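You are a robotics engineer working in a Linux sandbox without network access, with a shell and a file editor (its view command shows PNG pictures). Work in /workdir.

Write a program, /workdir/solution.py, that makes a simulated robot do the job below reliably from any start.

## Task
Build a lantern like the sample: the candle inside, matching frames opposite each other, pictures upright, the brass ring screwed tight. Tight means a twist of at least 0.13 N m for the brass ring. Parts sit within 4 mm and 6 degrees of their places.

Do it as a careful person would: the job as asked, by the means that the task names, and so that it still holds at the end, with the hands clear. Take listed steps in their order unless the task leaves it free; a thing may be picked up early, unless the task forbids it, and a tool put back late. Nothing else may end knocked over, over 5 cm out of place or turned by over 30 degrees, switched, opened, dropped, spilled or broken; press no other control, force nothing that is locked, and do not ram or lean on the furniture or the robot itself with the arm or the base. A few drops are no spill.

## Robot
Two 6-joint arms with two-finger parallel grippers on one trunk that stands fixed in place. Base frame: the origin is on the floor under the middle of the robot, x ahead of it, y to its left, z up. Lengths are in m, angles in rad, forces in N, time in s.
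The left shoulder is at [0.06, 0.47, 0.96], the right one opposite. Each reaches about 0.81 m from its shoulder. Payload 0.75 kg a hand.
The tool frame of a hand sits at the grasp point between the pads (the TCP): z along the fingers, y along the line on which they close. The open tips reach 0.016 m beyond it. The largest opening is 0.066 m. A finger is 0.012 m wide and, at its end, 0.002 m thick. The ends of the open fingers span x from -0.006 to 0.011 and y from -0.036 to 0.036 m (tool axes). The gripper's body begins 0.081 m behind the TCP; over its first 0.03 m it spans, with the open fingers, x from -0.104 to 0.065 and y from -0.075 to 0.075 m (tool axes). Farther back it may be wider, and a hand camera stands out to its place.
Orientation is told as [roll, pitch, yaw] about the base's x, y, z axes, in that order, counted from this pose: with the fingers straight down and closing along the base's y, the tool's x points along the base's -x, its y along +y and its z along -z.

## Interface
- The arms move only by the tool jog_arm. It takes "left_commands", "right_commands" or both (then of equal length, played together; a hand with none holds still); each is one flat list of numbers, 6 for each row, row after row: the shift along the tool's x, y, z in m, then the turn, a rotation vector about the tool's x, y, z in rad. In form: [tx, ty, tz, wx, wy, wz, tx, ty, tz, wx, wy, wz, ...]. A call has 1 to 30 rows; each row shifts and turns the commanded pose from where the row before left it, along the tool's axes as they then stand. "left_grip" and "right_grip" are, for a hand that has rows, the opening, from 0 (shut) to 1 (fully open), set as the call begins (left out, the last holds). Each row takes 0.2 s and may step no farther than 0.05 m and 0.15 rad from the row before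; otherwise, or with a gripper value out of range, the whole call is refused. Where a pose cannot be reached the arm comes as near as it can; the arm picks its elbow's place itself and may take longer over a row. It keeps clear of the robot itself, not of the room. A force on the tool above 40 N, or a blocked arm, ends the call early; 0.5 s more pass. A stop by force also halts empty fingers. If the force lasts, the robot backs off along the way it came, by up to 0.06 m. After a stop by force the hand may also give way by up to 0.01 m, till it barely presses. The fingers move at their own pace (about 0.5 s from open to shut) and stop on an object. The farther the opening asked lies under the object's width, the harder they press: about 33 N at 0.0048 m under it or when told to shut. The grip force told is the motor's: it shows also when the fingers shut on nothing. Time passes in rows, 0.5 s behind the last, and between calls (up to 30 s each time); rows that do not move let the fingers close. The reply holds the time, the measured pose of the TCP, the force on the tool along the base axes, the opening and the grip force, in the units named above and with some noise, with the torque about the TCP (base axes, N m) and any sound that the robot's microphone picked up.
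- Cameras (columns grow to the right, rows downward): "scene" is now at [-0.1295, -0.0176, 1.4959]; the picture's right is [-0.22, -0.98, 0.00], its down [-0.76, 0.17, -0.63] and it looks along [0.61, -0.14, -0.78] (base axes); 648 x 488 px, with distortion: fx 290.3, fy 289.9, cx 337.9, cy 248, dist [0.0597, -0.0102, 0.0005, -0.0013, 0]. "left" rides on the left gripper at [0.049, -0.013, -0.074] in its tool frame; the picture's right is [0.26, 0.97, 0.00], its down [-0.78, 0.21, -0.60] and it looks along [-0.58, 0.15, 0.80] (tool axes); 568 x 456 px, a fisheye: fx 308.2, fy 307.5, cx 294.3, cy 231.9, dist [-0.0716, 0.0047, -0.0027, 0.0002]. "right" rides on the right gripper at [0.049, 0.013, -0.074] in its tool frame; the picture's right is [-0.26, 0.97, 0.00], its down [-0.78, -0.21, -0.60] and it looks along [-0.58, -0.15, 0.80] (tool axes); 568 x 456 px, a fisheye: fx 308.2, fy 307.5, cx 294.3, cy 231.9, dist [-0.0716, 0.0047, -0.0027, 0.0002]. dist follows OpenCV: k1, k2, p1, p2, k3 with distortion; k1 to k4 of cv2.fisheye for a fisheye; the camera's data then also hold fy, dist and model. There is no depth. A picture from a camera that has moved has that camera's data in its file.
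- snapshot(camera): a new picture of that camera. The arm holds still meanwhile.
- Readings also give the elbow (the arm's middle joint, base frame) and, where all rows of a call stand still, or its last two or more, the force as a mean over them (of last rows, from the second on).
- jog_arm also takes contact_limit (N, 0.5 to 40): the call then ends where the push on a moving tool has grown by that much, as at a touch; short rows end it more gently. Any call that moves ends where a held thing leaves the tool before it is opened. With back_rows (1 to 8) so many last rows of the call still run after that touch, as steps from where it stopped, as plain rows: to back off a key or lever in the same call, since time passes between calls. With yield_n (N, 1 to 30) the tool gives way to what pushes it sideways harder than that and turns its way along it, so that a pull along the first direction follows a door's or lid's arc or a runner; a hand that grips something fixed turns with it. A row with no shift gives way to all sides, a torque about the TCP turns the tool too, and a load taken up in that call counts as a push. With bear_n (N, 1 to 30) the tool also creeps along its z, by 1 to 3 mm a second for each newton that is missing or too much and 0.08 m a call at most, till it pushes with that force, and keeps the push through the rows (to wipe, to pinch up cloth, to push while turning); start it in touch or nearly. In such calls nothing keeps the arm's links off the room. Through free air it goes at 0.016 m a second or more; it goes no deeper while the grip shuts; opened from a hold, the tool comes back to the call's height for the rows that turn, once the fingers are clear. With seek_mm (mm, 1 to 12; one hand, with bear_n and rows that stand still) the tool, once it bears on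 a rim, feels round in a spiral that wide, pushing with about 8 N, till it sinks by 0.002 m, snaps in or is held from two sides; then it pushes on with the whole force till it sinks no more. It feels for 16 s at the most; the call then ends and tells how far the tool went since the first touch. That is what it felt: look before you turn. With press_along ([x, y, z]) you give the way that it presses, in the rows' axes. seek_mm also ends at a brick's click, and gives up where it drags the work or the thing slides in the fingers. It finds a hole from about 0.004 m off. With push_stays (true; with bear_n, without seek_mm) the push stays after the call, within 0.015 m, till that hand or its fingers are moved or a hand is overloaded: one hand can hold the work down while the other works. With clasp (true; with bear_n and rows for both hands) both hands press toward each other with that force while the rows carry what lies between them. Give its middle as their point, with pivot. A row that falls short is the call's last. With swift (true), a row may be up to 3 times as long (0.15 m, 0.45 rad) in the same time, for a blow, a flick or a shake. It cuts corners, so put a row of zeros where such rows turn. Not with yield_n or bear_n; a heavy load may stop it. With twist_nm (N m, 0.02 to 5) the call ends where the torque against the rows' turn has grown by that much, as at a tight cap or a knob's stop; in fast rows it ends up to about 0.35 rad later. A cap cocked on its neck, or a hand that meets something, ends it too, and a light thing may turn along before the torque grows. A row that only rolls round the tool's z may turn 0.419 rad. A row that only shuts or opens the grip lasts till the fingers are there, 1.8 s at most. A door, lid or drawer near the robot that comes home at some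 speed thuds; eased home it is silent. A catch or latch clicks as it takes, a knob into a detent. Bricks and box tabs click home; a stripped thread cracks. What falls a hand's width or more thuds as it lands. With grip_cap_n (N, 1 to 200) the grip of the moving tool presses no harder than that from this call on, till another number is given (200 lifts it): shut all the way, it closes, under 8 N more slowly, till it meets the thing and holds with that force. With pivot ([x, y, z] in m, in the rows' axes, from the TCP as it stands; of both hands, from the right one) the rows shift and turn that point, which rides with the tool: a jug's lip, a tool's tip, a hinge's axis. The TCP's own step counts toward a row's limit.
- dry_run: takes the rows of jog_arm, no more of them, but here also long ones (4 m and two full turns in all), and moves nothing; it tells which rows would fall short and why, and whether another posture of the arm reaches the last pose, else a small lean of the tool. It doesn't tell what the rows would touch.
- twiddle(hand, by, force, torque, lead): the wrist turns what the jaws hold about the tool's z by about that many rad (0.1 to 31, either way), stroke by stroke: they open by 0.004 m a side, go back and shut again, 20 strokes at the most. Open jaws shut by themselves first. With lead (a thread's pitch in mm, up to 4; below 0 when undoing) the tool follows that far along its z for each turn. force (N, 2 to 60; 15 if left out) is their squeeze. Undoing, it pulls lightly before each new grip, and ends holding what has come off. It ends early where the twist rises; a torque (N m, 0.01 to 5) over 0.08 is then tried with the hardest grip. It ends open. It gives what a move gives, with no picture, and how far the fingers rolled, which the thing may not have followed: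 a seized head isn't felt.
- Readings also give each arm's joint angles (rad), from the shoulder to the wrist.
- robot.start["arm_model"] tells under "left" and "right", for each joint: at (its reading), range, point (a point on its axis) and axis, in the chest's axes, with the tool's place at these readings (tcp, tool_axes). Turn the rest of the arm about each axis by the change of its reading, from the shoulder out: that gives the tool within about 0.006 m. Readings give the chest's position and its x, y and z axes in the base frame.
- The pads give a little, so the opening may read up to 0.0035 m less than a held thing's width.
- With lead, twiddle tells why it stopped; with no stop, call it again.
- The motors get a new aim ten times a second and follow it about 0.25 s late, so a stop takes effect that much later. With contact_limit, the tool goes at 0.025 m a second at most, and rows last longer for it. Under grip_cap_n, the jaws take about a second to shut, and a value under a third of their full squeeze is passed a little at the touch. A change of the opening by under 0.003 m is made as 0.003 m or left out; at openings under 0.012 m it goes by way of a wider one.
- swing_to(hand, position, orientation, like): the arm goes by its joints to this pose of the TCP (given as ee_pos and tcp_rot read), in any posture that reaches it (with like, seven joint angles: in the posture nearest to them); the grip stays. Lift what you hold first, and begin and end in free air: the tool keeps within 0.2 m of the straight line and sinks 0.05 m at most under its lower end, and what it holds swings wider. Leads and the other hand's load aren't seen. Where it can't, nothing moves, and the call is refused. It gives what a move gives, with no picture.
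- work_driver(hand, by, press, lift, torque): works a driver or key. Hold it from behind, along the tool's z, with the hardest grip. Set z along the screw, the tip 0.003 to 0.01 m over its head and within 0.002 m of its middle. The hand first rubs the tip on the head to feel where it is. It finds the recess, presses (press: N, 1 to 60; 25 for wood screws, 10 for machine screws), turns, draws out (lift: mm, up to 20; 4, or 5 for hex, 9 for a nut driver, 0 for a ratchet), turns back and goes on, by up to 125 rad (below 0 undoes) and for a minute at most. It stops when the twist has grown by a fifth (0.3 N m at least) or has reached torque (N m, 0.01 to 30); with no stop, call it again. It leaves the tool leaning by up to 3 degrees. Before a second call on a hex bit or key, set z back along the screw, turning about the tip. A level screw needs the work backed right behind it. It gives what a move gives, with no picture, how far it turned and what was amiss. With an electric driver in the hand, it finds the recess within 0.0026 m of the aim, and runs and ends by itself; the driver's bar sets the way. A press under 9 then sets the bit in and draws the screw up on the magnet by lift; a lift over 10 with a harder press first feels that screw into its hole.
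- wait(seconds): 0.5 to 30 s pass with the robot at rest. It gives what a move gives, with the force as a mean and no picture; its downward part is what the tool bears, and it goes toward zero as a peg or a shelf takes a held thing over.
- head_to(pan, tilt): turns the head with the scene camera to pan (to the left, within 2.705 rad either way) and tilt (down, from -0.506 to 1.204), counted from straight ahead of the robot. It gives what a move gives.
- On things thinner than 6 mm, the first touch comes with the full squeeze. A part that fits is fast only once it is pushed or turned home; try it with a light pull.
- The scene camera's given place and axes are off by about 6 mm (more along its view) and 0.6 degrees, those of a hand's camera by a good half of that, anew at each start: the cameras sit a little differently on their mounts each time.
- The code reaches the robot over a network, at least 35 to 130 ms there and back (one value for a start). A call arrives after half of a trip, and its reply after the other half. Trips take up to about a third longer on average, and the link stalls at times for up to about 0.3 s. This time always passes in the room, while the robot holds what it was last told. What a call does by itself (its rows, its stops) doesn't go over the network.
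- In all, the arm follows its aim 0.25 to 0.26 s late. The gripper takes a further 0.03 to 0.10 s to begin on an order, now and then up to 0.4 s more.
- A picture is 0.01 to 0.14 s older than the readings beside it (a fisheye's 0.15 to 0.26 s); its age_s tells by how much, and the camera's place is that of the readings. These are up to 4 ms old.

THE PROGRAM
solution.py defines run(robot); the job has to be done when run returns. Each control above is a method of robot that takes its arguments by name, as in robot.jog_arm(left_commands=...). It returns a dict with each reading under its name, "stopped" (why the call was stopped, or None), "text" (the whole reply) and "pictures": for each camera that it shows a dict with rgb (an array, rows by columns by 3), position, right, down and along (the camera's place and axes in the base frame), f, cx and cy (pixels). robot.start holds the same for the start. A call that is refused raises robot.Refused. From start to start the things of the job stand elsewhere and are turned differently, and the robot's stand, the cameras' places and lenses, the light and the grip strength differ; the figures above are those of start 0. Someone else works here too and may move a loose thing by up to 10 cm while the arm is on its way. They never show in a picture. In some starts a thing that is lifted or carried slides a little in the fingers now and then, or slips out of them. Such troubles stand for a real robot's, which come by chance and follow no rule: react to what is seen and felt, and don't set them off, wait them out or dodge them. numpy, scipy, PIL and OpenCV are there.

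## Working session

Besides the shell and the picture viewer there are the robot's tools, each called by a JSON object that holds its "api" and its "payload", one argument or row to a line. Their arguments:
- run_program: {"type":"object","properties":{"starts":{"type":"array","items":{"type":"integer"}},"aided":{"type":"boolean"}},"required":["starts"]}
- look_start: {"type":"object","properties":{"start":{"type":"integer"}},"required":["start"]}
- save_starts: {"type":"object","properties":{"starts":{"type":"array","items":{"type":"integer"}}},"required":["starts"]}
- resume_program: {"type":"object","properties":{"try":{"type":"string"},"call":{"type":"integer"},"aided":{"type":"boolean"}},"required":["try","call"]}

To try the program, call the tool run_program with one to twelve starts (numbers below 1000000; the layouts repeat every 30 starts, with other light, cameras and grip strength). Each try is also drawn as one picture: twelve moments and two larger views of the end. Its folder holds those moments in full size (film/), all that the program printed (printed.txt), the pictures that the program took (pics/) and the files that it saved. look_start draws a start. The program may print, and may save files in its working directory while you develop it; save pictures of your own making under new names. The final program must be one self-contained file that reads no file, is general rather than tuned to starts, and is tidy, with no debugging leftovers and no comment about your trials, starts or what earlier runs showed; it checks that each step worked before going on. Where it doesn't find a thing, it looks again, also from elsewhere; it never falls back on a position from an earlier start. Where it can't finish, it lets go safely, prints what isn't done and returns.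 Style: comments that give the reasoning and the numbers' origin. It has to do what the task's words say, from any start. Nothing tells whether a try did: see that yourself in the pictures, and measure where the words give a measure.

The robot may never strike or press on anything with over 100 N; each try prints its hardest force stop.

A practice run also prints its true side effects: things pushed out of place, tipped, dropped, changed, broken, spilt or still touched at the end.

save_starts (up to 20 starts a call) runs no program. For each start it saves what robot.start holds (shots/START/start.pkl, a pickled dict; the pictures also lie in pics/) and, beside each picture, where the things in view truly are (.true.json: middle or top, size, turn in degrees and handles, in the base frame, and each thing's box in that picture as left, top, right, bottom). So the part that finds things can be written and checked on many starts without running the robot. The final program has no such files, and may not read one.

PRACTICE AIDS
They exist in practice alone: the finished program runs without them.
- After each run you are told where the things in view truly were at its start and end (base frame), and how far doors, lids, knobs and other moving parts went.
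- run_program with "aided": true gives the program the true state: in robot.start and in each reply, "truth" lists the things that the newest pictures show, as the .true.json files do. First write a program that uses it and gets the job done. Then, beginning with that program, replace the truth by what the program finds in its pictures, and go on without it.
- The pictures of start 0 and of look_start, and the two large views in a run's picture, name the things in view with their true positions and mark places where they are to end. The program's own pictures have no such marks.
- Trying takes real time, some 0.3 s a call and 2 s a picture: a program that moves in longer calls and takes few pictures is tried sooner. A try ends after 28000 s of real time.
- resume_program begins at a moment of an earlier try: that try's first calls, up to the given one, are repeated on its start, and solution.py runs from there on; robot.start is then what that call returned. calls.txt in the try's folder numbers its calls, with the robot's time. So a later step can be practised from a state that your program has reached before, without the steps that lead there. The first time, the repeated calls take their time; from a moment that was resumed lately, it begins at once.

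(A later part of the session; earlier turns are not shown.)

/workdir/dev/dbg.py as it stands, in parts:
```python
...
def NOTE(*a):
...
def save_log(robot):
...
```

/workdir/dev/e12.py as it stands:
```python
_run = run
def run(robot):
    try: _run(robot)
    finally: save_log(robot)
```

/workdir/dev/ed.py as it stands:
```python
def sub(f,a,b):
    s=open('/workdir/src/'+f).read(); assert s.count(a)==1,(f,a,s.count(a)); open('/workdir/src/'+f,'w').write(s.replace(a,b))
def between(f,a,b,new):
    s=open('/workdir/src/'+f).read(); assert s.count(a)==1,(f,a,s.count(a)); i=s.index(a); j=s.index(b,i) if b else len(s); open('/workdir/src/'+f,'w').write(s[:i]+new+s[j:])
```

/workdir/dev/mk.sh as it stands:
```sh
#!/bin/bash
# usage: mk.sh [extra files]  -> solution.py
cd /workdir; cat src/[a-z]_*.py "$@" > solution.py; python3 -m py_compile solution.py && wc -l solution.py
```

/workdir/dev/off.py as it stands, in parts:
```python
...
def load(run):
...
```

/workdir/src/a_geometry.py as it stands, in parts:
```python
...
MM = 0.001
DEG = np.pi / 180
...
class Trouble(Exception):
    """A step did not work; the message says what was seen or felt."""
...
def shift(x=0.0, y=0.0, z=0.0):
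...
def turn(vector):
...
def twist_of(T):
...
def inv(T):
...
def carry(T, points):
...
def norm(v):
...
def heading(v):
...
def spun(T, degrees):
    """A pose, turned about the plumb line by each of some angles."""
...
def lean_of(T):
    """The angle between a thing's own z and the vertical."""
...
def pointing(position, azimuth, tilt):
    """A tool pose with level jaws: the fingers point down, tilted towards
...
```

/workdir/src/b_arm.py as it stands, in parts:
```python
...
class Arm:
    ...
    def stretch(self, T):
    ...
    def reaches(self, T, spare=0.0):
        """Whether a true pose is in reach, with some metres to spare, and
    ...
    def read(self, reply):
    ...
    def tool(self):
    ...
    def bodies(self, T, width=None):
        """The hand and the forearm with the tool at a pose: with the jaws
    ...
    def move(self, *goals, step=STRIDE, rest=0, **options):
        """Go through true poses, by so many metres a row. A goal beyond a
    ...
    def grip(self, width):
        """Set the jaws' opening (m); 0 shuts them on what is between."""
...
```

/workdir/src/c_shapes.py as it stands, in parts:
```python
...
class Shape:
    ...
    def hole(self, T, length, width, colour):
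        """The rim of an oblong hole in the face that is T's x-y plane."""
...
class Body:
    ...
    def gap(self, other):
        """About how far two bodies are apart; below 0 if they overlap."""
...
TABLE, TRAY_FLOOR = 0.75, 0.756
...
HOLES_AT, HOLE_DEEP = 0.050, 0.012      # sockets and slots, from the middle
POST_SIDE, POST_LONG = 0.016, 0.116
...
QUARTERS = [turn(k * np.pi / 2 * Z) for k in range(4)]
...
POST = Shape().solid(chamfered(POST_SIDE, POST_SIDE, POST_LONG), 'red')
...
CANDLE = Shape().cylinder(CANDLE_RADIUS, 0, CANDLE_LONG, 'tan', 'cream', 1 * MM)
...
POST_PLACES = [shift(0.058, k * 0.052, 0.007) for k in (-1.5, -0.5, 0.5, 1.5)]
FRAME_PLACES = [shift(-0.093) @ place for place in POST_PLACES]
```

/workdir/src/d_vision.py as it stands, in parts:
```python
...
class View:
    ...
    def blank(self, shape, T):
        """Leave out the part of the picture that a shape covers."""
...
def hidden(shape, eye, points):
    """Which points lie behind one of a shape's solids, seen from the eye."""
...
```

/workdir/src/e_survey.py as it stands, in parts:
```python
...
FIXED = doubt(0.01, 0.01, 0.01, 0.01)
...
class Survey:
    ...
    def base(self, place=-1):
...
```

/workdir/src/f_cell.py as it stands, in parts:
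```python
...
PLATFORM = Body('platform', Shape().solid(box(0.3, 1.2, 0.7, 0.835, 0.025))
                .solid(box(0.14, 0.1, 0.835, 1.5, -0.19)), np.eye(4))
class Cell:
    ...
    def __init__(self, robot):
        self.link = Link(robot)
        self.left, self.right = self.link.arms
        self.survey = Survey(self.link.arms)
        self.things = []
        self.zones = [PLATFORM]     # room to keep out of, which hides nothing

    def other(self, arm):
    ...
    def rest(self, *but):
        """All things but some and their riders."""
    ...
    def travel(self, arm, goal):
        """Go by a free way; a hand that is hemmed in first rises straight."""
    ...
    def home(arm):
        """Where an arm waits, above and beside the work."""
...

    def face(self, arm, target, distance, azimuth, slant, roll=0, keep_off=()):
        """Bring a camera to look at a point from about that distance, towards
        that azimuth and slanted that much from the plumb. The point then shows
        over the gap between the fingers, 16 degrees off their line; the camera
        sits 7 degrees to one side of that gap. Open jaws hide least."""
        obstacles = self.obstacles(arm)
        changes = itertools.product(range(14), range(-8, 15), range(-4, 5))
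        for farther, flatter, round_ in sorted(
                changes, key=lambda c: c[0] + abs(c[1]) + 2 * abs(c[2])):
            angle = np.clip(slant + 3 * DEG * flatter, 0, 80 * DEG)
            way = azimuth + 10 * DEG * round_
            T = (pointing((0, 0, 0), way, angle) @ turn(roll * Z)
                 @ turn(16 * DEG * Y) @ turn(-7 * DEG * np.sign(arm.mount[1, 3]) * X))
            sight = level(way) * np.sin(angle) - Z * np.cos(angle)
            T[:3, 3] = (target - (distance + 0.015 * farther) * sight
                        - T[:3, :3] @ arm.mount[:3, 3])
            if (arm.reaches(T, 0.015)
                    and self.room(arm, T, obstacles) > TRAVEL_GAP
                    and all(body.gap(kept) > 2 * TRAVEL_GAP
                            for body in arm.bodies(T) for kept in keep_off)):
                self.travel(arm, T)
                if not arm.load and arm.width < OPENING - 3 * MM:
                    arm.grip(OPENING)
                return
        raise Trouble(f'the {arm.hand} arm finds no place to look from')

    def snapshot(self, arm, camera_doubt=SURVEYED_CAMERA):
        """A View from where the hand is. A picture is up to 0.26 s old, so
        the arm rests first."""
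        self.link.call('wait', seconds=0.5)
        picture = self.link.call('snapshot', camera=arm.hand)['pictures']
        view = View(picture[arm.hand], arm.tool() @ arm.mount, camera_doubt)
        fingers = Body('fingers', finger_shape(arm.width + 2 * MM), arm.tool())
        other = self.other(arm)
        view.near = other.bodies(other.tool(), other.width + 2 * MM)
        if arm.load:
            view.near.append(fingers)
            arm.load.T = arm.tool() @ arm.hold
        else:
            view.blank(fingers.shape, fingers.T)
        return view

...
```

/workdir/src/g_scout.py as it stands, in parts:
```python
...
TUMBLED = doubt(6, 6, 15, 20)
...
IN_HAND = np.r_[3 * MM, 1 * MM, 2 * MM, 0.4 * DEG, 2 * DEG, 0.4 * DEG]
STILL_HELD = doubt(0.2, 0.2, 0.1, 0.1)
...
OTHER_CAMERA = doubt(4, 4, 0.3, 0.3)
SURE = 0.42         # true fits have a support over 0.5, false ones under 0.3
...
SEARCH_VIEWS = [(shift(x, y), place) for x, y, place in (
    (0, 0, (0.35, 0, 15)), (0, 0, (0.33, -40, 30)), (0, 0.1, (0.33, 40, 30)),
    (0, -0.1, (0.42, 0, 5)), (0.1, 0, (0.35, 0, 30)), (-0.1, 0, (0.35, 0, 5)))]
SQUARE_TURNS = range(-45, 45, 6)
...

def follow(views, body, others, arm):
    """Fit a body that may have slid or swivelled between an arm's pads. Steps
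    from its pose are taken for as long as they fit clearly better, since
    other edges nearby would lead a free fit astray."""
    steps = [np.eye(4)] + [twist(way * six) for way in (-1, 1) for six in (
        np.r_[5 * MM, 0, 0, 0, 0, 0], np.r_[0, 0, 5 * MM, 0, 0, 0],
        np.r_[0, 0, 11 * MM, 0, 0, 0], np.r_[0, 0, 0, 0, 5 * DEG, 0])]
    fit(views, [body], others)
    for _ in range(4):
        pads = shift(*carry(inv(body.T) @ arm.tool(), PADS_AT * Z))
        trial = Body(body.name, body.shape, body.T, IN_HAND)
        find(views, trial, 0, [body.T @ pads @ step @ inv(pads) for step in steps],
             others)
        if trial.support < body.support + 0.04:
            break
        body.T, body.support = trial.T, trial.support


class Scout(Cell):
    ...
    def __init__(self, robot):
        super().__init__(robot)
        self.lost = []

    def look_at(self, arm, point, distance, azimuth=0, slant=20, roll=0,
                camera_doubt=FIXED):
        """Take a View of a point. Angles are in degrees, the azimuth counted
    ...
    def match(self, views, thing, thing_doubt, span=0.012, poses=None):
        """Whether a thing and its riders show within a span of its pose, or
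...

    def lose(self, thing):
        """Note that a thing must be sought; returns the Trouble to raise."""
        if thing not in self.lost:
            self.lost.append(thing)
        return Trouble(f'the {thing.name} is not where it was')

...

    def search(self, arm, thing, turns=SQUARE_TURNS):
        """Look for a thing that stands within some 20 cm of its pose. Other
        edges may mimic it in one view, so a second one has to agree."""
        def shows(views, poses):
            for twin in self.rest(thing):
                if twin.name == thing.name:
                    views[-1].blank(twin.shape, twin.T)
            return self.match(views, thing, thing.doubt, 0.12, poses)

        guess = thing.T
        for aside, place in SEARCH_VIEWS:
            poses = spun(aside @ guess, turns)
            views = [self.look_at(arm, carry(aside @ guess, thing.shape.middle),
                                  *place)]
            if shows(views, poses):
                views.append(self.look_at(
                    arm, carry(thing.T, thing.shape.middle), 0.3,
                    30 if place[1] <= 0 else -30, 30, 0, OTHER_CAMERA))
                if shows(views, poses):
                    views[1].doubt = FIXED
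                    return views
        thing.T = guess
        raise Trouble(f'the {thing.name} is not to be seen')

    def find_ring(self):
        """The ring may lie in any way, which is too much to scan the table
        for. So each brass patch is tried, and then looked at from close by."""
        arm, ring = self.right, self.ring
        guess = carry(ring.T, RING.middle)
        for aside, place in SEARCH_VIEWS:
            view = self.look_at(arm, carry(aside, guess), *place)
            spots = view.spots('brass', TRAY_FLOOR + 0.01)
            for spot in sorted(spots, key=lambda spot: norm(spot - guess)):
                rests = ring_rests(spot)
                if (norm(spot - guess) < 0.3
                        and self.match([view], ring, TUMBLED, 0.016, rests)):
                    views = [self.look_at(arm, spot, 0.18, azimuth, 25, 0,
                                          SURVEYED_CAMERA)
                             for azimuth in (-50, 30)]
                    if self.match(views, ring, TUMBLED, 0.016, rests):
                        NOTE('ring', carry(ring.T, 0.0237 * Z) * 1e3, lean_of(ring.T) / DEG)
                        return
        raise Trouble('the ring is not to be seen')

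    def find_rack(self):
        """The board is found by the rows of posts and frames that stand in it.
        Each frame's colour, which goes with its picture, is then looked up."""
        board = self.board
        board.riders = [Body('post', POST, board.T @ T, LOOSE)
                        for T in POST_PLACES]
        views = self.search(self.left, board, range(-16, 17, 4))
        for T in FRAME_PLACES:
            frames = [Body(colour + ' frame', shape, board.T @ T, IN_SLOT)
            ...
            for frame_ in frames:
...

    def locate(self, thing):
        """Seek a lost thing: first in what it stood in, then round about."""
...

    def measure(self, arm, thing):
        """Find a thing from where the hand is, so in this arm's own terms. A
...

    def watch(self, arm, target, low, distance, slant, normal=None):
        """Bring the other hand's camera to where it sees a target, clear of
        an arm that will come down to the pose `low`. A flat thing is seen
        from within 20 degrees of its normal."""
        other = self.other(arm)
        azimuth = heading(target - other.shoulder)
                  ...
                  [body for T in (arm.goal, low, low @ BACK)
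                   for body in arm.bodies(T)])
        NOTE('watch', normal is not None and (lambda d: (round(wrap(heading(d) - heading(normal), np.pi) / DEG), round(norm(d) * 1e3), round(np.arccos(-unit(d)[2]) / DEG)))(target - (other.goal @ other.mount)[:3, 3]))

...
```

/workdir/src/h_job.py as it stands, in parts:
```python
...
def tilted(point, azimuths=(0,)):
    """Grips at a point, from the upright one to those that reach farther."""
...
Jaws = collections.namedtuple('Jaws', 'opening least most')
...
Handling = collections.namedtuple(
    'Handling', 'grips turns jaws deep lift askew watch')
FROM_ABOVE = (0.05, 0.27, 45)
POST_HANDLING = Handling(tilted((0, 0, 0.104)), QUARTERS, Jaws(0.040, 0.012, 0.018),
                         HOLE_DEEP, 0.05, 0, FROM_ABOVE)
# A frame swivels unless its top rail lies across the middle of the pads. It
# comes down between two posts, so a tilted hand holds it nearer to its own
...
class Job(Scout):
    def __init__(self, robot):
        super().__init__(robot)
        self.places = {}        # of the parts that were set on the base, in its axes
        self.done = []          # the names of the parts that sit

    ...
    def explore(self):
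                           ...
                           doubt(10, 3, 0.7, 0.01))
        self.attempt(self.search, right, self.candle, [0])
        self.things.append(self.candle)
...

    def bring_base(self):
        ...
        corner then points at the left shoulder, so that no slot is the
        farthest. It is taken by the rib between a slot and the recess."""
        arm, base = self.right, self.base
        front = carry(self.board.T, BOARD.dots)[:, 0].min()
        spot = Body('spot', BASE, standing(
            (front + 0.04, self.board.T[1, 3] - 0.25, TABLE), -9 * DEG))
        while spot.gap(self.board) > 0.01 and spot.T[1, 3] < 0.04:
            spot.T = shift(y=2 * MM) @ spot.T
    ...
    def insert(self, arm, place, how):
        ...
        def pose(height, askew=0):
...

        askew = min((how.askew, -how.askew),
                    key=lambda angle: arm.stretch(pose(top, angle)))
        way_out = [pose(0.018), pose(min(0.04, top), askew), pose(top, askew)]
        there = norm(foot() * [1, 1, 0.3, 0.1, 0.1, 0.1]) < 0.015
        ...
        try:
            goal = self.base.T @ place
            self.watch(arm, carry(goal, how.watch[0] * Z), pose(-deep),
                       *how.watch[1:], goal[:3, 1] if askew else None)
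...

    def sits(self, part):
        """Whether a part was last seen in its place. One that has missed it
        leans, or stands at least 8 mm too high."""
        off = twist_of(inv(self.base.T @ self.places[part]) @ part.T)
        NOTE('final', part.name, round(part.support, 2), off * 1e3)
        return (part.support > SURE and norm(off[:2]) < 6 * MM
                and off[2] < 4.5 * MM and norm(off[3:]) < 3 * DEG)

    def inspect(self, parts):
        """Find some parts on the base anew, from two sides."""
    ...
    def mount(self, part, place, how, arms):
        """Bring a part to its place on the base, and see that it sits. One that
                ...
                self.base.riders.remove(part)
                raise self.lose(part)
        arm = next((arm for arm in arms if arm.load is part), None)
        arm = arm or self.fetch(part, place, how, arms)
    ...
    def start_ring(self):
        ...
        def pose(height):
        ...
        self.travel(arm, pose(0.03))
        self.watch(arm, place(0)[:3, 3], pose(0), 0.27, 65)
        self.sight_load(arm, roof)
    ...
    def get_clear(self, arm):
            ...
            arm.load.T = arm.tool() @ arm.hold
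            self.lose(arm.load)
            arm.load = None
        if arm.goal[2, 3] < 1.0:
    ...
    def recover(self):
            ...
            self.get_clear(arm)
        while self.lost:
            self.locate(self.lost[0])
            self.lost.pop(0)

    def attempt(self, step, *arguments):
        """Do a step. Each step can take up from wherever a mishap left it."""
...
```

```bash
cd /workdir && cat > tmp/e.py <<'E'
exec(open('/workdir/dev/ed.py').read())
F,G,H='f_cell.py','g_scout.py','h_job.py'
sub(F,"""    def face(self, arm, target, distance, azimuth, slant, roll=0, keep_off=()):
""","""    def face(self, arm, target, distance, azimuth, slant, roll=0, keep_off=(),
             shown=None):
""")
sub(F,"""        sits 7 degrees to one side of that gap. Open jaws hide least.\"\"\"
""","""        sits 7 degrees to one side of that gap. Open jaws hide least. The
        robot's stand may hide only a little of a body that is to be shown.\"\"\"
        points = carry(shown.T, shown.shape.dots) if shown else target[None]
""")
sub(F,"""            T[:3, 3] = (target - (distance + 0.015 * farther) * sight
                        - T[:3, :3] @ arm.mount[:3, 3])
            if (arm.reaches(T, 0.015)
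""","""            eye = target - (distance + 0.015 * farther) * sight
            T[:3, 3] = eye - T[:3, :3] @ arm.mount[:3, 3]
            if (arm.reaches(T, 0.015)
                    and hidden(PLATFORM.shape, eye, points).mean() < 0.3
""")
sub(F,"""        view.near = other.bodies(other.tool(), other.width + 2 * MM)
""","""        view.near = other.bodies(other.tool(), other.width + 2 * MM) + [PLATFORM]
""")
sub(F,"self.zones = [PLATFORM]     # room to keep out of, which hides nothing","self.zones = [PLATFORM]     # room to keep out of")
sub(G,"""    def watch(self, arm, target, low, distance, slant, normal=None):
        \"\"\"Bring the other hand's camera to where it sees a target, clear of
        an arm that will come down to the pose `low`. A flat thing is seen
        from within 20 degrees of its normal.\"\"\"
""","""    def watch(self, arm, seat, target, low, distance, slant, normal=None):
        \"\"\"Bring the other hand's camera to where it sees a seat and a target
        over it, clear of an arm that will come down to the pose `low`. A flat
        thing is seen from within 20 degrees of its normal.\"\"\"
""")
sub(G,"""                   for body in arm.bodies(T)])
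""","""                   for body in arm.bodies(T)], seat)
""")
sub(H,"self.watch(arm, carry(goal, how.watch[0] * Z), pose(-deep),","self.watch(arm, self.base, carry(goal, how.watch[0] * Z), pose(-deep),")
sub(H,"self.watch(arm, place(0)[:3, 3], pose(0), 0.27, 65)","self.watch(arm, roof, place(0)[:3, 3], pose(0), 0.27, 65)")
sub(H,"""        askew = min((how.askew, -how.askew),
                    key=lambda angle: arm.stretch(pose(top, angle)))
""","""        # It is turned to face the other camera, if the arm reaches that.
        goal = self.base.T @ place
        towards = goal[:3, 3] - self.other(arm).shoulder
        askew = max((how.askew, -how.askew), key=lambda angle: (
            arm.reaches(pose(top, angle), 8 * MM),
            abs(towards @ (goal @ turn(angle * DEG * Z))[:3, 1])))
""")
sub(H,"""            goal = self.base.T @ place
            self.watch""","""            self.watch""")
sub(H,"""        farthest. It is taken by the rib between a slot and the recess.\"\"\"
""","""        farthest. Nearer than 0.33 m, the robot's stand would hide it from the
        side. It is taken by the rib between a slot and the recess.\"\"\"
""")
sub(H,"""            (front + 0.04, self.board.T[1, 3] - 0.25, TABLE), -9 * DEG))
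""","""            (max(front + 0.04, 0.33), self.board.T[1, 3] - 0.25, TABLE), -9 * DEG))
""")

# ---- fallen things
sub(G,"""def follow(views""","""def fallen_rests(thing):
    \"\"\"The poses in which a thing may rest under where it has fallen from: on
    the table, or 2 cm higher on the board or the base. A post may lie.\"\"\"
    ways = [np.eye(4)]
    if thing.shape is POST:
        ways.append(shift(-POST_LONG / 2, 0, POST_SIDE / 2) @ turn(np.pi / 2 * Y))
    return [T @ way for way in ways for z in (3 * MM, 20 * MM)
            for T in spun(shift(*thing.T[:2, 3], TABLE + z), range(0, 180, 9))]


def follow(views""")
sub(G,"""        self.lost = []
""","""        self.lost = {}          # the things to seek, and whether each has fallen
        self.places = {}        # of the parts that go on the base, in its axes
""")
sub(H,"""        self.places = {}        # of the parts that were set on the base, in its axes
""","")
sub(G,"""    def lose(self, thing):
        \"\"\"Note that a thing must be sought; returns the Trouble to raise.\"\"\"
        if thing not in self.lost:
            self.lost.append(thing)
""","""    def lose(self, thing, fallen=False):
        \"\"\"Note that a thing must be sought; returns the Trouble to raise.\"\"\"
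        self.lost[thing] = fallen or self.lost.get(thing, False)
""")
between(G,"    def search(self","    def find_ring",'''    def search(self, arm, thing, poses=None, thing_doubt=None):
        """Look for a thing within some 20 cm of some poses, by default of its
        own one, turned any way. Other edges may mimic it in one view, so a
        second one has to agree."""
        def shows(views, aside):
            for twin in self.rest(thing):
                if twin.name == thing.name:
                    views[-1].blank(twin.shape, twin.T)
            return self.match(views, thing, thing_doubt, 0.12,
                              [aside @ T for T in poses])

        guess, poses = thing.T, poses or spun(thing.T, SQUARE_TURNS)
        thing_doubt = thing.doubt if thing_doubt is None else thing_doubt
        for aside, place in SEARCH_VIEWS:
            views = [self.look_at(arm, carry(aside @ poses[0], thing.shape.middle),
                                  *place)]
            if shows(views, aside):
                views.append(self.look_at(
                    arm, carry(thing.T, thing.shape.middle), 0.3,
                    30 if place[1] <= 0 else -30, 30, 0, OTHER_CAMERA))
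                if shows(views, aside):
                    views[1].doubt = FIXED
                    return views
        thing.T = guess
        raise Trouble(f'the {thing.name} is not to be seen')

''')
sub(G,"views = self.search(self.left, board, range(-16, 17, 4))","views = self.search(self.left, board, spun(board.T, range(-16, 17, 4)))")
sub(H,"self.attempt(self.search, right, self.candle, [0])","self.attempt(self.search, right, self.candle, [self.candle.T])")
between(G,"    def locate(self","    def measure",'''    def find_fallen(self, arm, thing):
        """Seek a fallen thing. It may well have dropped into a hole, the one
        it came from or the one it was meant for; it then rides there again."""
        seats = [(self.board, T) for T in POST_PLACES + FRAME_PLACES]
        rests = fallen_rests(thing)
        if thing in self.places:
            seats.append((self.base, self.places[thing]))
            rests.append(self.base.T @ self.places[thing])
        self.search(arm, thing, rests, TUMBLED)
        NOTE('fallen', thing.T[:3, 3] * 1e3, lean_of(thing.T) / DEG, heading(thing.T[:, 0]) / DEG)
        for carrier, place in seats:
            if in_place(thing.T, carrier.T @ place):
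                thing.T = carrier.T @ place
                carrier.riders.append(thing)

    def locate(self, thing):
        """Seek a lost thing: first in what it stood in, then round about."""
        # The right hand alone reaches the tray; else an empty one sees more.
        in_tray = thing.T[1, 3] < -0.15
        arm = self.right if in_tray else min(self.link.arms, key=lambda arm: (
            arm.load is not None, norm(thing.T[:3, 3] - arm.shoulder)))
        carrier = self.carrier(thing)
        if carrier and not self.match(
                self.search(arm, carrier), thing, thing.doubt, 0.004,
                spun(thing.T, range(0, 180, 10)) if thing is self.ring else None):
            carrier.riders.remove(thing)
            self.lose(thing, fallen=True)
        if self.carrier(thing):
            pass
        elif thing is self.ring:
            self.find_ring()
        elif self.lost[thing]:
            self.find_fallen(arm, thing)
        else:
            self.search(arm, thing, [thing.T] if thing.shape is CANDLE else None)
        del self.lost[thing]
        self.travel(arm, self.home(arm))

''')
sub(G,"""def follow(views""","""def in_place(T, place):
    \"\"\"Whether a part stands in a hole. One that has missed it leans, or stands
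    at least 8 mm too high.\"\"\"
    off = (inv(place) @ T)[:3, 3]
    return (norm(off[:2]) < 6 * MM and abs(off[2] + 2 * MM) < 6.5 * MM
            and lean_of(inv(place) @ T) < 3 * DEG)


def follow(views""")
between(H,"    def sits(self","    def inspect",'''    def sits(self, part):
        """Whether a part was last seen in its place."""
        place = self.base.T @ self.places[part]
        NOTE('final', part.name, round(part.support, 2), twist_of(inv(place) @ part.T) * 1e3)
        return part.support > SURE and in_place(part.T, place)

''')
sub(H,"""                raise self.lose(part)
""","""                raise self.lose(part, fallen=True)
""")
sub(H,"""            self.lose(arm.load)
""","""            self.lose(arm.load, fallen=True)
""")
sub(H,"""        while self.lost:
            self.locate(self.lost[0])
            self.lost.pop(0)
""","""        for thing in list(self.lost):
            self.locate(thing)
""")
sub(H,"""POST_HANDLING = Handling(tilted((0, 0, 0.104)), QUARTERS, Jaws(0.040, 0.012, 0.018),
                         HOLE_DEEP, 0.05, 0, FROM_ABOVE)
""","""# The steepest grips are for a lying post, either end of which may be its top.
POST_HANDLING = Handling(
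    tilted((0, 0, 0.104)) + [pointing((0, 0, 0.1), 0, tilt * DEG) @ shift(z=-0.012)
                             for tilt in (52, 58)],
    QUARTERS + [shift(z=POST_LONG) @ turn(np.pi * X) @ T for T in QUARTERS],
    Jaws(0.040, 0.012, 0.018), HOLE_DEEP, 0.05, 0, FROM_ABOVE)
""")
E
python3 tmp/e.py && dev/mk.sh dev/dbg.py dev/e12.py && time sh dev/dryall.sh
```

```text
2120 solution.py
The lantern is built.
0 calls 527 8.0 candle R 0, p R 25 0, p L 15 0, p L 10 0, p L 10 0, f L 25 -3, f L 10 -1, f L 30 -14, f L 10 -1, roof R 0,
The lantern is built.
1 calls 567 8.3 candle R 0, ring 0 104, ring 47 16, p R 15 0, p L 0, p L 0, p L 0, f L 15 -2, f L 0, f L 20 -2, f L 0, roof R 0,
The lantern is built.
2 calls 531 8.5 candle R 0, ring 41 11, p R 10 0, p L 10 0, p L 10 0, p L 0, f L 25 -3, f L 10 -1, f L 30 -14, f L 10 -1, roof R 0,
The lantern is built.
3 calls 551 8.9 candle R 0, ring 0 104, ring 41 16, p R 0, p R 0, p R 0, p L 10 0, f R 20 -2, f R 15 -2, f R 10 -1, f L 25 -3, roof R 0,
The lantern is built.
4 calls 557 10.3 candle R 0, ring 41 10, p R 15 0, p R 20 0, p L 20 0, p L 20 0, f L 30 -18, f L 15 -2, f R 35 -19, f L 15 -2, roof R 0,
The lantern is built.
5 calls 552 7.9 candle R 0, ring 47 16, p L 10 0, p L 0, p L 0, p L 0, f L 10 -1, f L 0, f L 10 -1, f L 0, roof R 10 0,
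The lantern is built.
6 calls 528 7.9 candle R 20 0, p L 30 0, p L 10 0, p L 10 0, p L 10 0, f L 25 -3, f L 10 -1, f L 20 -2, f L 10 -1, roof R 30 0,
The lantern is built.
7 calls 548 7.8 candle R 0, ring 47 9, p R 25 0, p L 15 0, p L 15 0, p L 10 0, f L 25 -13, f L 10 -1, f L 30 -18, f L 10 -1, roof R 0,
The lantern is built.
8 calls 533 7.8 candle R 15 0, ring 41 16, p L 25 0, p L 0, p L 10 0, p L 10 0, f L 20 -2, f L 0, f L 20 -2, f L 0, roof R 25 0,
The lantern is built.
9 calls 531 8.3 candle R 0, p R 15 0, p L 0, p L 0, p L 0, f L 15 -2, f L 0, f L 15 -2, f L 0, roof R 0,
The lantern is built.
10 calls 553 8.0 candle R 0, ring 47 16, p L 20 0, p L 0, p L 0, p L 0, f L 15 -2, f L 0, f L 15 -2, f L 0, roof R 10 0,
The lantern is built.
11 calls 506 7.5 candle R 0, p L 20 0, p L 0, p L 0, p L 0, f L 15 -2, f L 0, f L 20 -2, f L 0, roof R 0,
The lantern is built.
12 calls 533 7.9 candle R 0, ring 47 16, p R 25 0, p L 20 0, p L 15 0, p L 15 0, f L 30 -14, f L 15 -2, f L 35 -19, f L 15 -2, roof R 0,
The lantern is built.
13 calls 551 7.5 candle R 0, ring 41 16, p R 10 0, p L 10 0, p L 0, p L 0, f L 15 -2, f L 0, f L 20 -2, f L 0, roof R 0,
The lantern is built.
14 calls 530 7.2 candle R 10 0, p L 20 0, p L 0, p L 0, p L 0, f L 15 -2, f L 0, f L 15 -2, f L 0, roof R 20 0,
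The lantern is built.
15 calls 528 8.1 candle R 0, p L 10 0, p L 0, p L 0, p L 0, f L 10 -1, f L 0, f L 10 -1, f L 0, roof R 10 0,
The lantern is built.
16 calls 546 8.9 candle R 0, ring 47 16, p R 10 0, p L 10 0, p L 0, p L 0, f L 20 -2, f L 0, f L 20 -2, f L 10 -1, roof R 0,
The lantern is built.
17 calls 553 8.5 candle R 0, ring 47 10, p R 10 0, p L 10 0, p L 10 0, p L 0, f L 25 -3, f L 10 -1, f L 30 -14, f L 10 -1, roof R 0,
The lantern is built.
18 calls 565 8.8 candle R 0, ring 0 98, ring 47 10, p L 10 0, p L 0, p L 0, p L 0, f L 10 -1, f L 0, f L 10 -1, f L 0, roof R 10 0,
The lantern is built.
19 calls 567 8.7 candle R 10 0, ring 0 104, ring 41 16, p L 10 0, p L 0, p L 0, p L 0, f L 10 -1, f L 0, f L 10 -1, f L 0, roof R 15 0,
The lantern is built.
20 calls 533 8.1 candle R 0, ring 47 16, p R 35 0, p L 20 0, p L 20 0, p L 20 0, f L 30 -18, f L 15 -2, f L 35 -19, f L 15 -2, roof R 10 0,
The lantern is built.
21 calls 531 8.2 candle R 0, p R 0, p R 10 0, p L 10 0, p L 0, f L 25 -13, f L 10 -1, f R 25 -3, f L 15 -2, roof R 0,
The lantern is built.
22 calls 536 7.5 candle R 10 0, ring 47 16, p L 35 0, p L 10 0, p L 10 0, p L 10 0, f L 25 -3, f L 10 -1, f L 25 -3, f L 10 -1, roof R 20 0,
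The lantern is built.
23 calls 528 7.4 candle R 10 0, p L 0, p L 0, p L 0, p L 0, f L 0, f L 0, f L 0, f L 0, roof R 15 0,
The lantern is built.
24 calls 509 7.7 candle R 0, p L 10 0, p L 0, p L 0, p L 0, f L 10 -1, f L 0, f L 10 -1, f L 0, roof R 10 0,
The lantern is built.
25 calls 507 7.5 candle R 0, p L 10 0, p L 0, p L 0, p L 0, f L 10 -1, f L 0, f L 10 -1, f L 0, roof R 10 0,
The lantern is built.
26 calls 525 7.5 candle R 0, p L 10 0, p L 0, p L 0, p L 0, f L 10 -1, f L 0, f L 10 -1, f L 0, roof R 10 0,
The lantern is built.
27 calls 528 8.1 candle R 10 0, p L 35 0, p L 10 0, p L 10 0, p L 10 0, f L 25 -3, f L 10 -1, f L 25 -3, f L 10 -1, roof R 20 0,
The lantern is built.
28 calls 572 8.2 candle R 0, ring 0 99, ring 41 11, p L 10 0, p L 0, p L 0, p L 0, f L 10 -1, f L 0, f L 10 -1, f L 0, roof R 10 0,
The lantern is built.
29 calls 547 8.4 candle R 0, ring 0 104, ring 41 16, p L 10 0, p L 0, p L 0, p L 0, f L 10 -1, f L 0, f L 10 -1, f L 0, roof R 10 0,
real	2m5.133s
user	3m39.247s
sys	0m8.108s
```

```bash
cd /workdir && cat > dev/e13.py <<'E'
# practice harness: parts are dropped on purpose; the ring is left out
_run = run
def run(robot):
    rng = np.random.default_rng(int(abs(robot.start['left_ee_pos'][0]) * 1e4))
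    plan = {'candle': ['lift'], 'roof': ['lift', 'hover'][::rng.choice([1, -1])],
            'post': [str(rng.choice(['lift', 'aside'])), None, 'hover', None, None, 'high'], 'frame': ['aside', None, 'hover', None, 'lift']}
    now = {}
    def drop(arm):
        NOTE('DROP', now['how'], arm.load.name, (arm.tool() @ arm.hold)[:3, 3] * 1e3)
        now['how'] = None
        arm.grip(arm.width + 4 * MM)
        arm.move(shift(z=0.06) @ arm.goal)
        arm.grip(0)
        raise Trouble('dropped on purpose')
    fetch, sight_load = Job.fetch, Job.sight_load
    def fetch_(self, part, *a):
        arm = fetch(self, part, *a)
        todo = plan[part.name.split()[-1]]
        now['how'] = todo.pop(0) if todo else None
        if now['how'] == 'aside':
            arm.move(shift(*rng.normal(0, 0.003, 2), 0.004) @ arm.goal)
        if now['how'] == 'high':
            self.travel(arm, shift(*(self.base.T[:3, 3] + [0.15, 0.03, 0.09] - (arm.tool() @ arm.hold)[:3, 3])) @ arm.goal @ turn(0.15 * Y))
        if now['how'] in ('lift', 'aside', 'high'):
            drop(arm)
        return arm
    def sight_load_(self, arm, seat, hold_doubt=IN_HAND):
        if hold_doubt is STILL_HELD and now.get('how') == 'hover':
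            drop(arm)
        return sight_load(self, arm, seat, hold_doubt)
    Job.fetch, Job.sight_load, Job.screw_ring = fetch_, sight_load_, lambda self: None
    try: _run(robot)
    finally: save_log(robot)
E
dev/mk.sh dev/dbg.py dev/e13.py; cat dev/st.py; cat dev/n.sh
```

```text
2149 solution.py
import sys,re,glob
for d in sorted(glob.glob(f'/workdir/runs/{sys.argv[1]}_start*')):
    try: T=open(d+'/notes.txt').read().split('\n')
    except OSError: continue
    out=[];cur=None; rolls=[]
    for l in T:
        w=l.split()
        if len(w)<2: continue
        if w[1]=='=====' : out.append(' '+(w[3][0] if w[3]=='frame' else w[2][:2] if w[2][0] in 'rc' else w[2][0])+':')
        elif w[1]=='hover': out.append('.')
        elif w[1]=='jiggled': out.append('j')
        elif w[1]=='TROUBLE': out.append(f' <{w[0]} {" ".join(w[2:])}> ')
        elif w[1]=='hemmed': out.append('h')
        elif w[1]=='!!': out.append(' !!'+w[0]+re.sub(r"'?\w+ joints allow[^\]]*\]\"?,?",'',l.split('!!')[1])[:110]+' ')
        elif w[1]=='roll': rolls.append((float(w[5]),float(w[6])))
        elif w[1]=='stroke': out.append('s')
        elif w[1]=='tight': out.append(f'[{rolls[-1][0]}|'+' '.join(f'{r[1]}' for r in rolls[-4:])+f' h{float(l.replace("["," ").replace("]"," ").split()[4])-57.8:.1f}]')
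    print(d.split('start')[1],''.join(out))
#!/bin/bash
# usage: n.sh run_start from-pattern lines
sed -n "/$2/,\$p" /workdir/runs/$1/notes.txt | sed -E 's/ +/ /g; s/\[ /[/g' | head -${3:-40} | cut -c1-${4:-170}
```

{"api": "run_program", "payload": {
  "starts": [105,113,115,116]
}}

```text
start 105: the program crashed; ended at 368 s after 232 calls; force stops 0; side effects: none; picture: runs/023_start105/film.png
truly, at the start (base frame, m): lantern base middle [0.332, 0.008, 0.763], turned 77.0 degrees; square post middle [0.256, 0.171, 0.815], turned -94.0 degrees; tree frame middle [0.262, 0.263, 0.814], turned -94.0 degrees; square post middle [0.308, 0.167, 0.815], turned -94.0 degrees; tree frame middle [0.314, 0.26, 0.814], turned -94.0 degrees; square post middle [0.36, 0.164, 0.815], turned -94.0 degrees; star frame middle [0.366, 0.256, 0.814], turned -94.0 degrees; square post middle [0.411, 0.16, 0.815], turned -94.0 degrees; star frame middle [0.418, 0.253, 0.814], turned -94.0 degrees; cream candle middle [0.371, -0.173, 0.786], turned -50.0 degrees; lantern roof middle [0.357, -0.286, 0.789], turned -88.0 degrees; brass ring middle [0.312, -0.163, 0.78], turned -88.0 degrees; slotted board middle [0.337, 0.223, 0.759], turned -94.0 degrees; masking tape scrap middle [0.493, 0.271, 0.752], turned -155.0 degrees; lantern parts tray middle [0.355, -0.246, 0.755], turned -88.0 degrees; masking tape scrap middle [0.476, -0.268, 0.751], turned 131.0 degrees
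truly, at the end (base frame, m): lantern base middle [0.333, 0.035, 0.763], turned 80.0 degrees; square post middle [0.373, -0.023, 0.822], turned -99.0 degrees; tree frame middle [0.262, 0.263, 0.814], turned -94.0 degrees; square post middle [0.275, -0.005, 0.822], turned -100.0 degrees; tree frame middle [0.314, 0.26, 0.814], turned -94.0 degrees; square post middle [0.36, 0.164, 0.815], turned -94.0 degrees; star frame middle [0.366, 0.256, 0.814], turned -94.0 degrees; square post middle [0.411, 0.16, 0.815], turned -94.0 degrees; star frame middle [0.418, 0.253, 0.814], turned -94.0 degrees; cream candle middle [0.332, 0.036, 0.794], turned -32.0 degrees; lantern roof middle [0.357, -0.286, 0.789], turned -88.0 degrees; brass ring middle [0.312, -0.163, 0.78], turned -88.0 degrees; lantern parts tray middle [0.355, -0.246, 0.755], turned -88.0 degrees; slotted board middle [0.337, 0.223, 0.759], turned -94.0 degrees; masking tape scrap middle [0.476, -0.268, 0.751], turned 131.0 degrees; masking tape scrap middle [0.493, 0.271, 0.752], turned -155.0 degrees
truly, parts that move: bottom left frame tab turns from 0 (shut) to 100 (open) degrees: 92 at the start, 92 to 92 on the way, 92 at the end; bottom right frame tab turns from 0 (shut) to 100 (open) degrees: -0 at the start, -0 to -0 on the way, -0 at the end; lower left frame tab turns from 0 (shut) to 100 (open) degrees: 92 at the start, 92 to 92 on the way, 92 at the end
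Trying again: dropped on purpose.
Trying again: dropped on purpose.
Traceback (most recent call last):
  File "solution.py", line 1759, in insert
    self.sight_load(arm, self.base, IN_HAND if dab else STILL_HELD)
    ~~~~~~~~~~~~~~~^^^^^^^^^^^^^^^^^^^^^^^^^^^^^^^^^^^^^^^^^^^^^^^^
  File "solution.py", line 2145, in sight_load_
    drop(arm)
    ~~~~^^^^^
  File "solution.py", line 2130, in drop
    raise Trouble('dropped on purpose')
<run_path>.Trouble: dropped on purpose

During handling of the above exception, another exception occurred:

Traceback (most recent call last):
  File "solution.py", line 2148, in run
    try: _run(robot)
         ~~~~^^^^^^^
  File "solution.py", line 2072, in run
    job.build()
    ~~~~~~~~~^^
  File "solution.py", line 2053, in build
    put(*wall)
    ~~~^^^^^^^
  File "solution.py", line 2031, in put
    self.attempt(self.mount, part, *how)
    ~~~~~~~~~~~~^^^^^^^^^^^^^^^^^^^^^^^^
  File "solution.py", line 1989, in attempt
    return step(*arguments)
  File "solution.py", line 1815, in mount
    self.insert(arm, place, how)
    ~~~~~~~~~~~^^^^^^^^^^^^^^^^^
  File "solution.py", line 1773, in insert
    arm.move(*(T for T in way_out if T[2, 3] > arm.goal[2, 3] - 0.01),
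    ~~~~~~~~^^^^^^^^^^^^^^^^^^^^^^^^^^^^^^^^^^^^^^^^^^^^^^^^^^^^^^^^^^
  File "solution.py", line 323, in move
    self.goal = poses[-1]
                ~~~~~^^^^
IndexError: list index out of range

start 113: the program ran to its end; ended at 281 s after 177 calls; force stops 0; side effects: lantern post0 is still touched; picture: runs/023_start113/film.png
truly, at the start (base frame, m): lantern base middle [0.33, 0.023, 0.763], turned 170.0 degrees; square post middle [0.257, 0.254, 0.815], turned -92.0 degrees; tree frame middle [0.26, 0.347, 0.814], turned -92.0 degrees; square post middle [0.309, 0.252, 0.815], turned -92.0 degrees; tree frame middle [0.312, 0.345, 0.814], turned -92.0 degrees; square post middle [0.361, 0.25, 0.815], turned -92.0 degrees; star frame middle [0.364, 0.343, 0.814], turned -92.0 degrees; square post middle [0.413, 0.248, 0.815], turned -92.0 degrees; star frame middle [0.416, 0.341, 0.814], turned -92.0 degrees; cream candle middle [0.376, -0.12, 0.786], turned -88.0 degrees; lantern roof middle [0.341, -0.246, 0.789], turned -88.0 degrees; brass ring middle [0.296, -0.123, 0.78], turned -88.0 degrees; slotted board middle [0.337, 0.309, 0.759], turned -92.0 degrees; lantern parts tray middle [0.339, -0.206, 0.755], turned -88.0 degrees; masking tape scrap middle [0.493, 0.321, 0.752], turned -155.0 degrees; masking tape scrap middle [0.476, -0.218, 0.751], turned 131.0 degrees
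truly, at the end (base frame, m): lantern base middle [0.323, 0.05, 0.763], turned 170.0 degrees; square post middle [0.219, 0.255, 0.804], turned -92.0 degrees; tree frame middle [0.26, 0.347, 0.814], turned -92.0 degrees; square post middle [0.309, 0.252, 0.815], turned -92.0 degrees; tree frame middle [0.312, 0.345, 0.814], turned -92.0 degrees; square post middle [0.361, 0.25, 0.815], turned -92.0 degrees; star frame middle [0.364, 0.343, 0.814], turned -92.0 degrees; square post middle [0.413, 0.248, 0.815], turned -92.0 degrees; star frame middle [0.416, 0.341, 0.814], turned -92.0 degrees; cream candle middle [0.323, 0.05, 0.794], turned -68.0 degrees; lantern roof middle [0.341, -0.246, 0.789], turned -88.0 degrees; brass ring middle [0.296, -0.123, 0.78], turned -88.0 degrees; sample lantern middle [0.311, -0.446, 0.877], turned -75.0 degrees; slotted board middle [0.337, 0.309, 0.759], turned -92.0 degrees; lantern parts tray middle [0.339, -0.206, 0.755], turned -88.0 degrees; masking tape scrap middle [0.493, 0.321, 0.752], turned -155.0 degrees
truly, parts that move: lower left frame tab turns from 0 (shut) to 100 (open) degrees: 92 at the start, 92 to 92 on the way, 92 at the end; bottom right frame tab turns from 0 (shut) to 100 (open) degrees: -0 at the start, -0 to -0 on the way, -0 at the end; bottom left frame tab turns from 0 (shut) to 100 (open) degrees: 92 at the start, 92 to 92 on the way, 92 at the end
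Trying again: dropped on purpose.
Trying again: dropped on purpose.
Trying again: no hand can get at the post.
Trying again: no hand can get at the post.
Trying again: no hand can get at the post.
Trying again: no hand can get at the post.
Giving up: no hand can get at the post. Not in place: 1 roof, 4 post, 2 white frame, 2 green frame

start 115: the program ran to its end; ended at 522 s after 263 calls; force stops 0; side effects: none; picture: runs/023_start115/film.png
truly, at the start (base frame, m): lantern base middle [0.311, 0.023, 0.763], turned -167.0 degrees; square post middle [0.273, 0.175, 0.815], turned -88.0 degrees; tree frame middle [0.269, 0.268, 0.814], turned -88.0 degrees; square post middle [0.325, 0.177, 0.815], turned -88.0 degrees; tree frame middle [0.321, 0.27, 0.814], turned -88.0 degrees; square post middle [0.377, 0.179, 0.815], turned -88.0 degrees; star frame middle [0.373, 0.272, 0.814], turned -88.0 degrees; square post middle [0.429, 0.181, 0.815], turned -88.0 degrees; star frame middle [0.425, 0.274, 0.814], turned -88.0 degrees; cream candle middle [0.383, -0.145, 0.786], turned -90.0 degrees; lantern roof middle [0.344, -0.27, 0.789], turned -90.0 degrees; brass ring middle [0.303, -0.145, 0.78], turned -90.0 degrees; lantern parts tray middle [0.344, -0.23, 0.755], turned -90.0 degrees; masking tape scrap middle [0.476, -0.268, 0.751], turned 131.0 degrees; slotted board middle [0.349, 0.236, 0.759], turned -88.0 degrees; craft spatula middle [0.676, -0.094, 0.77], turned 26.0 degrees
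truly, at the end (base frame, m): lantern base middle [0.328, 0.037, 0.763], turned 170.0 degrees; square post middle [0.272, 0.197, 0.817], turned -88.0 degrees; tree frame middle [0.269, 0.268, 0.814], turned -88.0 degrees; square post middle [0.325, 0.177, 0.815], turned -88.0 degrees; tree frame middle [0.321, 0.27, 0.814], turned -88.0 degrees; square post middle [0.377, 0.179, 0.815], turned -88.0 degrees; star frame middle [0.373, 0.272, 0.814], turned -88.0 degrees; square post middle [0.429, 0.181, 0.815], turned -88.0 degrees; star frame middle [0.425, 0.274, 0.814], turned -88.0 degrees; cream candle middle [0.329, 0.038, 0.794], turned -76.0 degrees; lantern roof middle [0.344, -0.27, 0.789], turned -90.0 degrees; brass ring middle [0.303, -0.145, 0.78], turned -90.0 degrees; sample lantern middle [0.339, -0.513, 0.877], turned -104.0 degrees; slotted board middle [0.349, 0.236, 0.759], turned -88.0 degrees; lantern parts tray middle [0.344, -0.23, 0.755], turned -90.0 degrees; masking tape scrap middle [0.493, 0.271, 0.752], turned -155.0 degrees
truly, parts that move: bottom left frame tab turns from 0 (shut) to 100 (open) degrees: 92 at the start, 92 to 92 on the way, 92 at the end; bottom right frame tab turns from 0 (shut) to 100 (open) degrees: -0 at the start, -0 to -0 on the way, -0 at the end
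Trying again: dropped on purpose.
Trying again: dropped on purpose.
Trying again: the left arm finds no place to look from.
Trying again: the left arm finds no place to look from.
Trying again: the post is not to be seen.
Trying again: the post is not to be seen.
Giving up: the post is not to be seen. Not in place: 1 roof, 4 post, 2 white frame, 2 green frame

start 116: the program crashed; ended at 394 s after 241 calls; force stops 0; side effects: none; picture: runs/023_start116/film.png
truly, at the start (base frame, m): lantern base middle [0.374, -0.011, 0.763], turned 32.0 degrees; square post middle [0.273, 0.173, 0.815], turned -86.0 degrees; tree frame middle [0.267, 0.266, 0.814], turned -86.0 degrees; square post middle [0.325, 0.177, 0.815], turned -86.0 degrees; tree frame middle [0.319, 0.269, 0.814], turned -86.0 degrees; square post middle [0.377, 0.18, 0.815], turned -86.0 degrees; star frame middle [0.371, 0.273, 0.814], turned -86.0 degrees; square post middle [0.429, 0.183, 0.815], turned -86.0 degrees; star frame middle [0.423, 0.276, 0.814], turned -86.0 degrees; cream candle middle [0.35, -0.17, 0.786], turned 109.0 degrees; lantern roof middle [0.333, -0.31, 0.789], turned -88.0 degrees; brass ring middle [0.289, -0.187, 0.78], turned -88.0 degrees; lantern parts tray middle [0.332, -0.27, 0.755], turned -88.0 degrees; slotted board middle [0.347, 0.236, 0.759], turned -86.0 degrees; masking tape scrap middle [0.476, -0.268, 0.751], turned 131.0 degrees; masking tape scrap middle [0.493, 0.271, 0.752], turned -155.0 degrees
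truly, at the end (base frame, m): lantern base middle [0.335, 0.036, 0.763], turned 80.0 degrees; square post middle [0.375, -0.022, 0.822], turned -100.0 degrees; tree frame middle [0.267, 0.266, 0.814], turned -86.0 degrees; square post middle [0.277, -0.004, 0.822], turned -100.0 degrees; tree frame middle [0.319, 0.269, 0.814], turned -86.0 degrees; square post middle [0.377, 0.18, 0.815], turned -86.0 degrees; star frame middle [0.371, 0.273, 0.814], turned -86.0 degrees; square post middle [0.429, 0.183, 0.815], turned -86.0 degrees; star frame middle [0.423, 0.276, 0.814], turned -86.0 degrees; cream candle middle [0.335, 0.035, 0.794], turned 130.0 degrees; lantern roof middle [0.333, -0.31, 0.789], turned -88.0 degrees; brass ring middle [0.289, -0.187, 0.78], turned -88.0 degrees; lantern parts tray middle [0.332, -0.27, 0.755], turned -88.0 degrees; slotted board middle [0.347, 0.236, 0.759], turned -86.0 degrees; masking tape scrap middle [0.476, -0.268, 0.751], turned 131.0 degrees; masking tape scrap middle [0.493, 0.271, 0.752], turned -155.0 degrees
truly, parts that move: bottom right frame tab turns from 0 (shut) to 100 (open) degrees: -0 at the start, -0 to -0 on the way, -0 at the end; lower right frame tab turns from 0 (shut) to 100 (open) degrees: -0 at the start, -0 to -0 on the way, -0 at the end; bottom left frame tab turns from 0 (shut) to 100 (open) degrees: 92 at the start, 92 to 92 on the way, 92 at the end; lower left frame tab turns from 0 (shut) to 100 (open) degrees: 92 at the start, 92 to 92 on the way, 92 at the end
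Trying again: dropped on purpose.
Trying again: dropped on purpose.
Traceback (most recent call last):
  File "solution.py", line 1759, in insert
    self.sight_load(arm, self.base, IN_HAND if dab else STILL_HELD)
    ~~~~~~~~~~~~~~~^^^^^^^^^^^^^^^^^^^^^^^^^^^^^^^^^^^^^^^^^^^^^^^^
  File "solution.py", line 2145, in sight_load_
    drop(arm)
    ~~~~^^^^^
  File "solution.py", line 2130, in drop
    raise Trouble('dropped on purpose')
<run_path>.Trouble: dropped on purpose

During handling of the above exception, another exception occurred:

Traceback (most recent call last):
  File "solution.py", line 2148, in run
    try: _run(robot)
         ~~~~^^^^^^^
  File "solution.py", line 2072, in run
    job.build()
    ~~~~~~~~~^^
  File "solution.py", line 2053, in build
    put(*wall)
    ~~~^^^^^^^
  File "solution.py", line 2031, in put
    self.attempt(self.mount, part, *how)
    ~~~~~~~~~~~~^^^^^^^^^^^^^^^^^^^^^^^^
  File "solution.py", line 1989, in attempt
    return step(*arguments)
  File "solution.py", line 1815, in mount
    self.insert(arm, place, how)
    ~~~~~~~~~~~^^^^^^^^^^^^^^^^^
  File "solution.py", line 1773, in insert
    arm.move(*(T for T in way_out if T[2, 3] > arm.goal[2, 3] - 0.01),
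    ~~~~~~~~^^^^^^^^^^^^^^^^^^^^^^^^^^^^^^^^^^^^^^^^^^^^^^^^^^^^^^^^^^
  File "solution.py", line 323, in move
    self.goal = poses[-1]
                ~~~~~^^^^
IndexError: list index out of range
```

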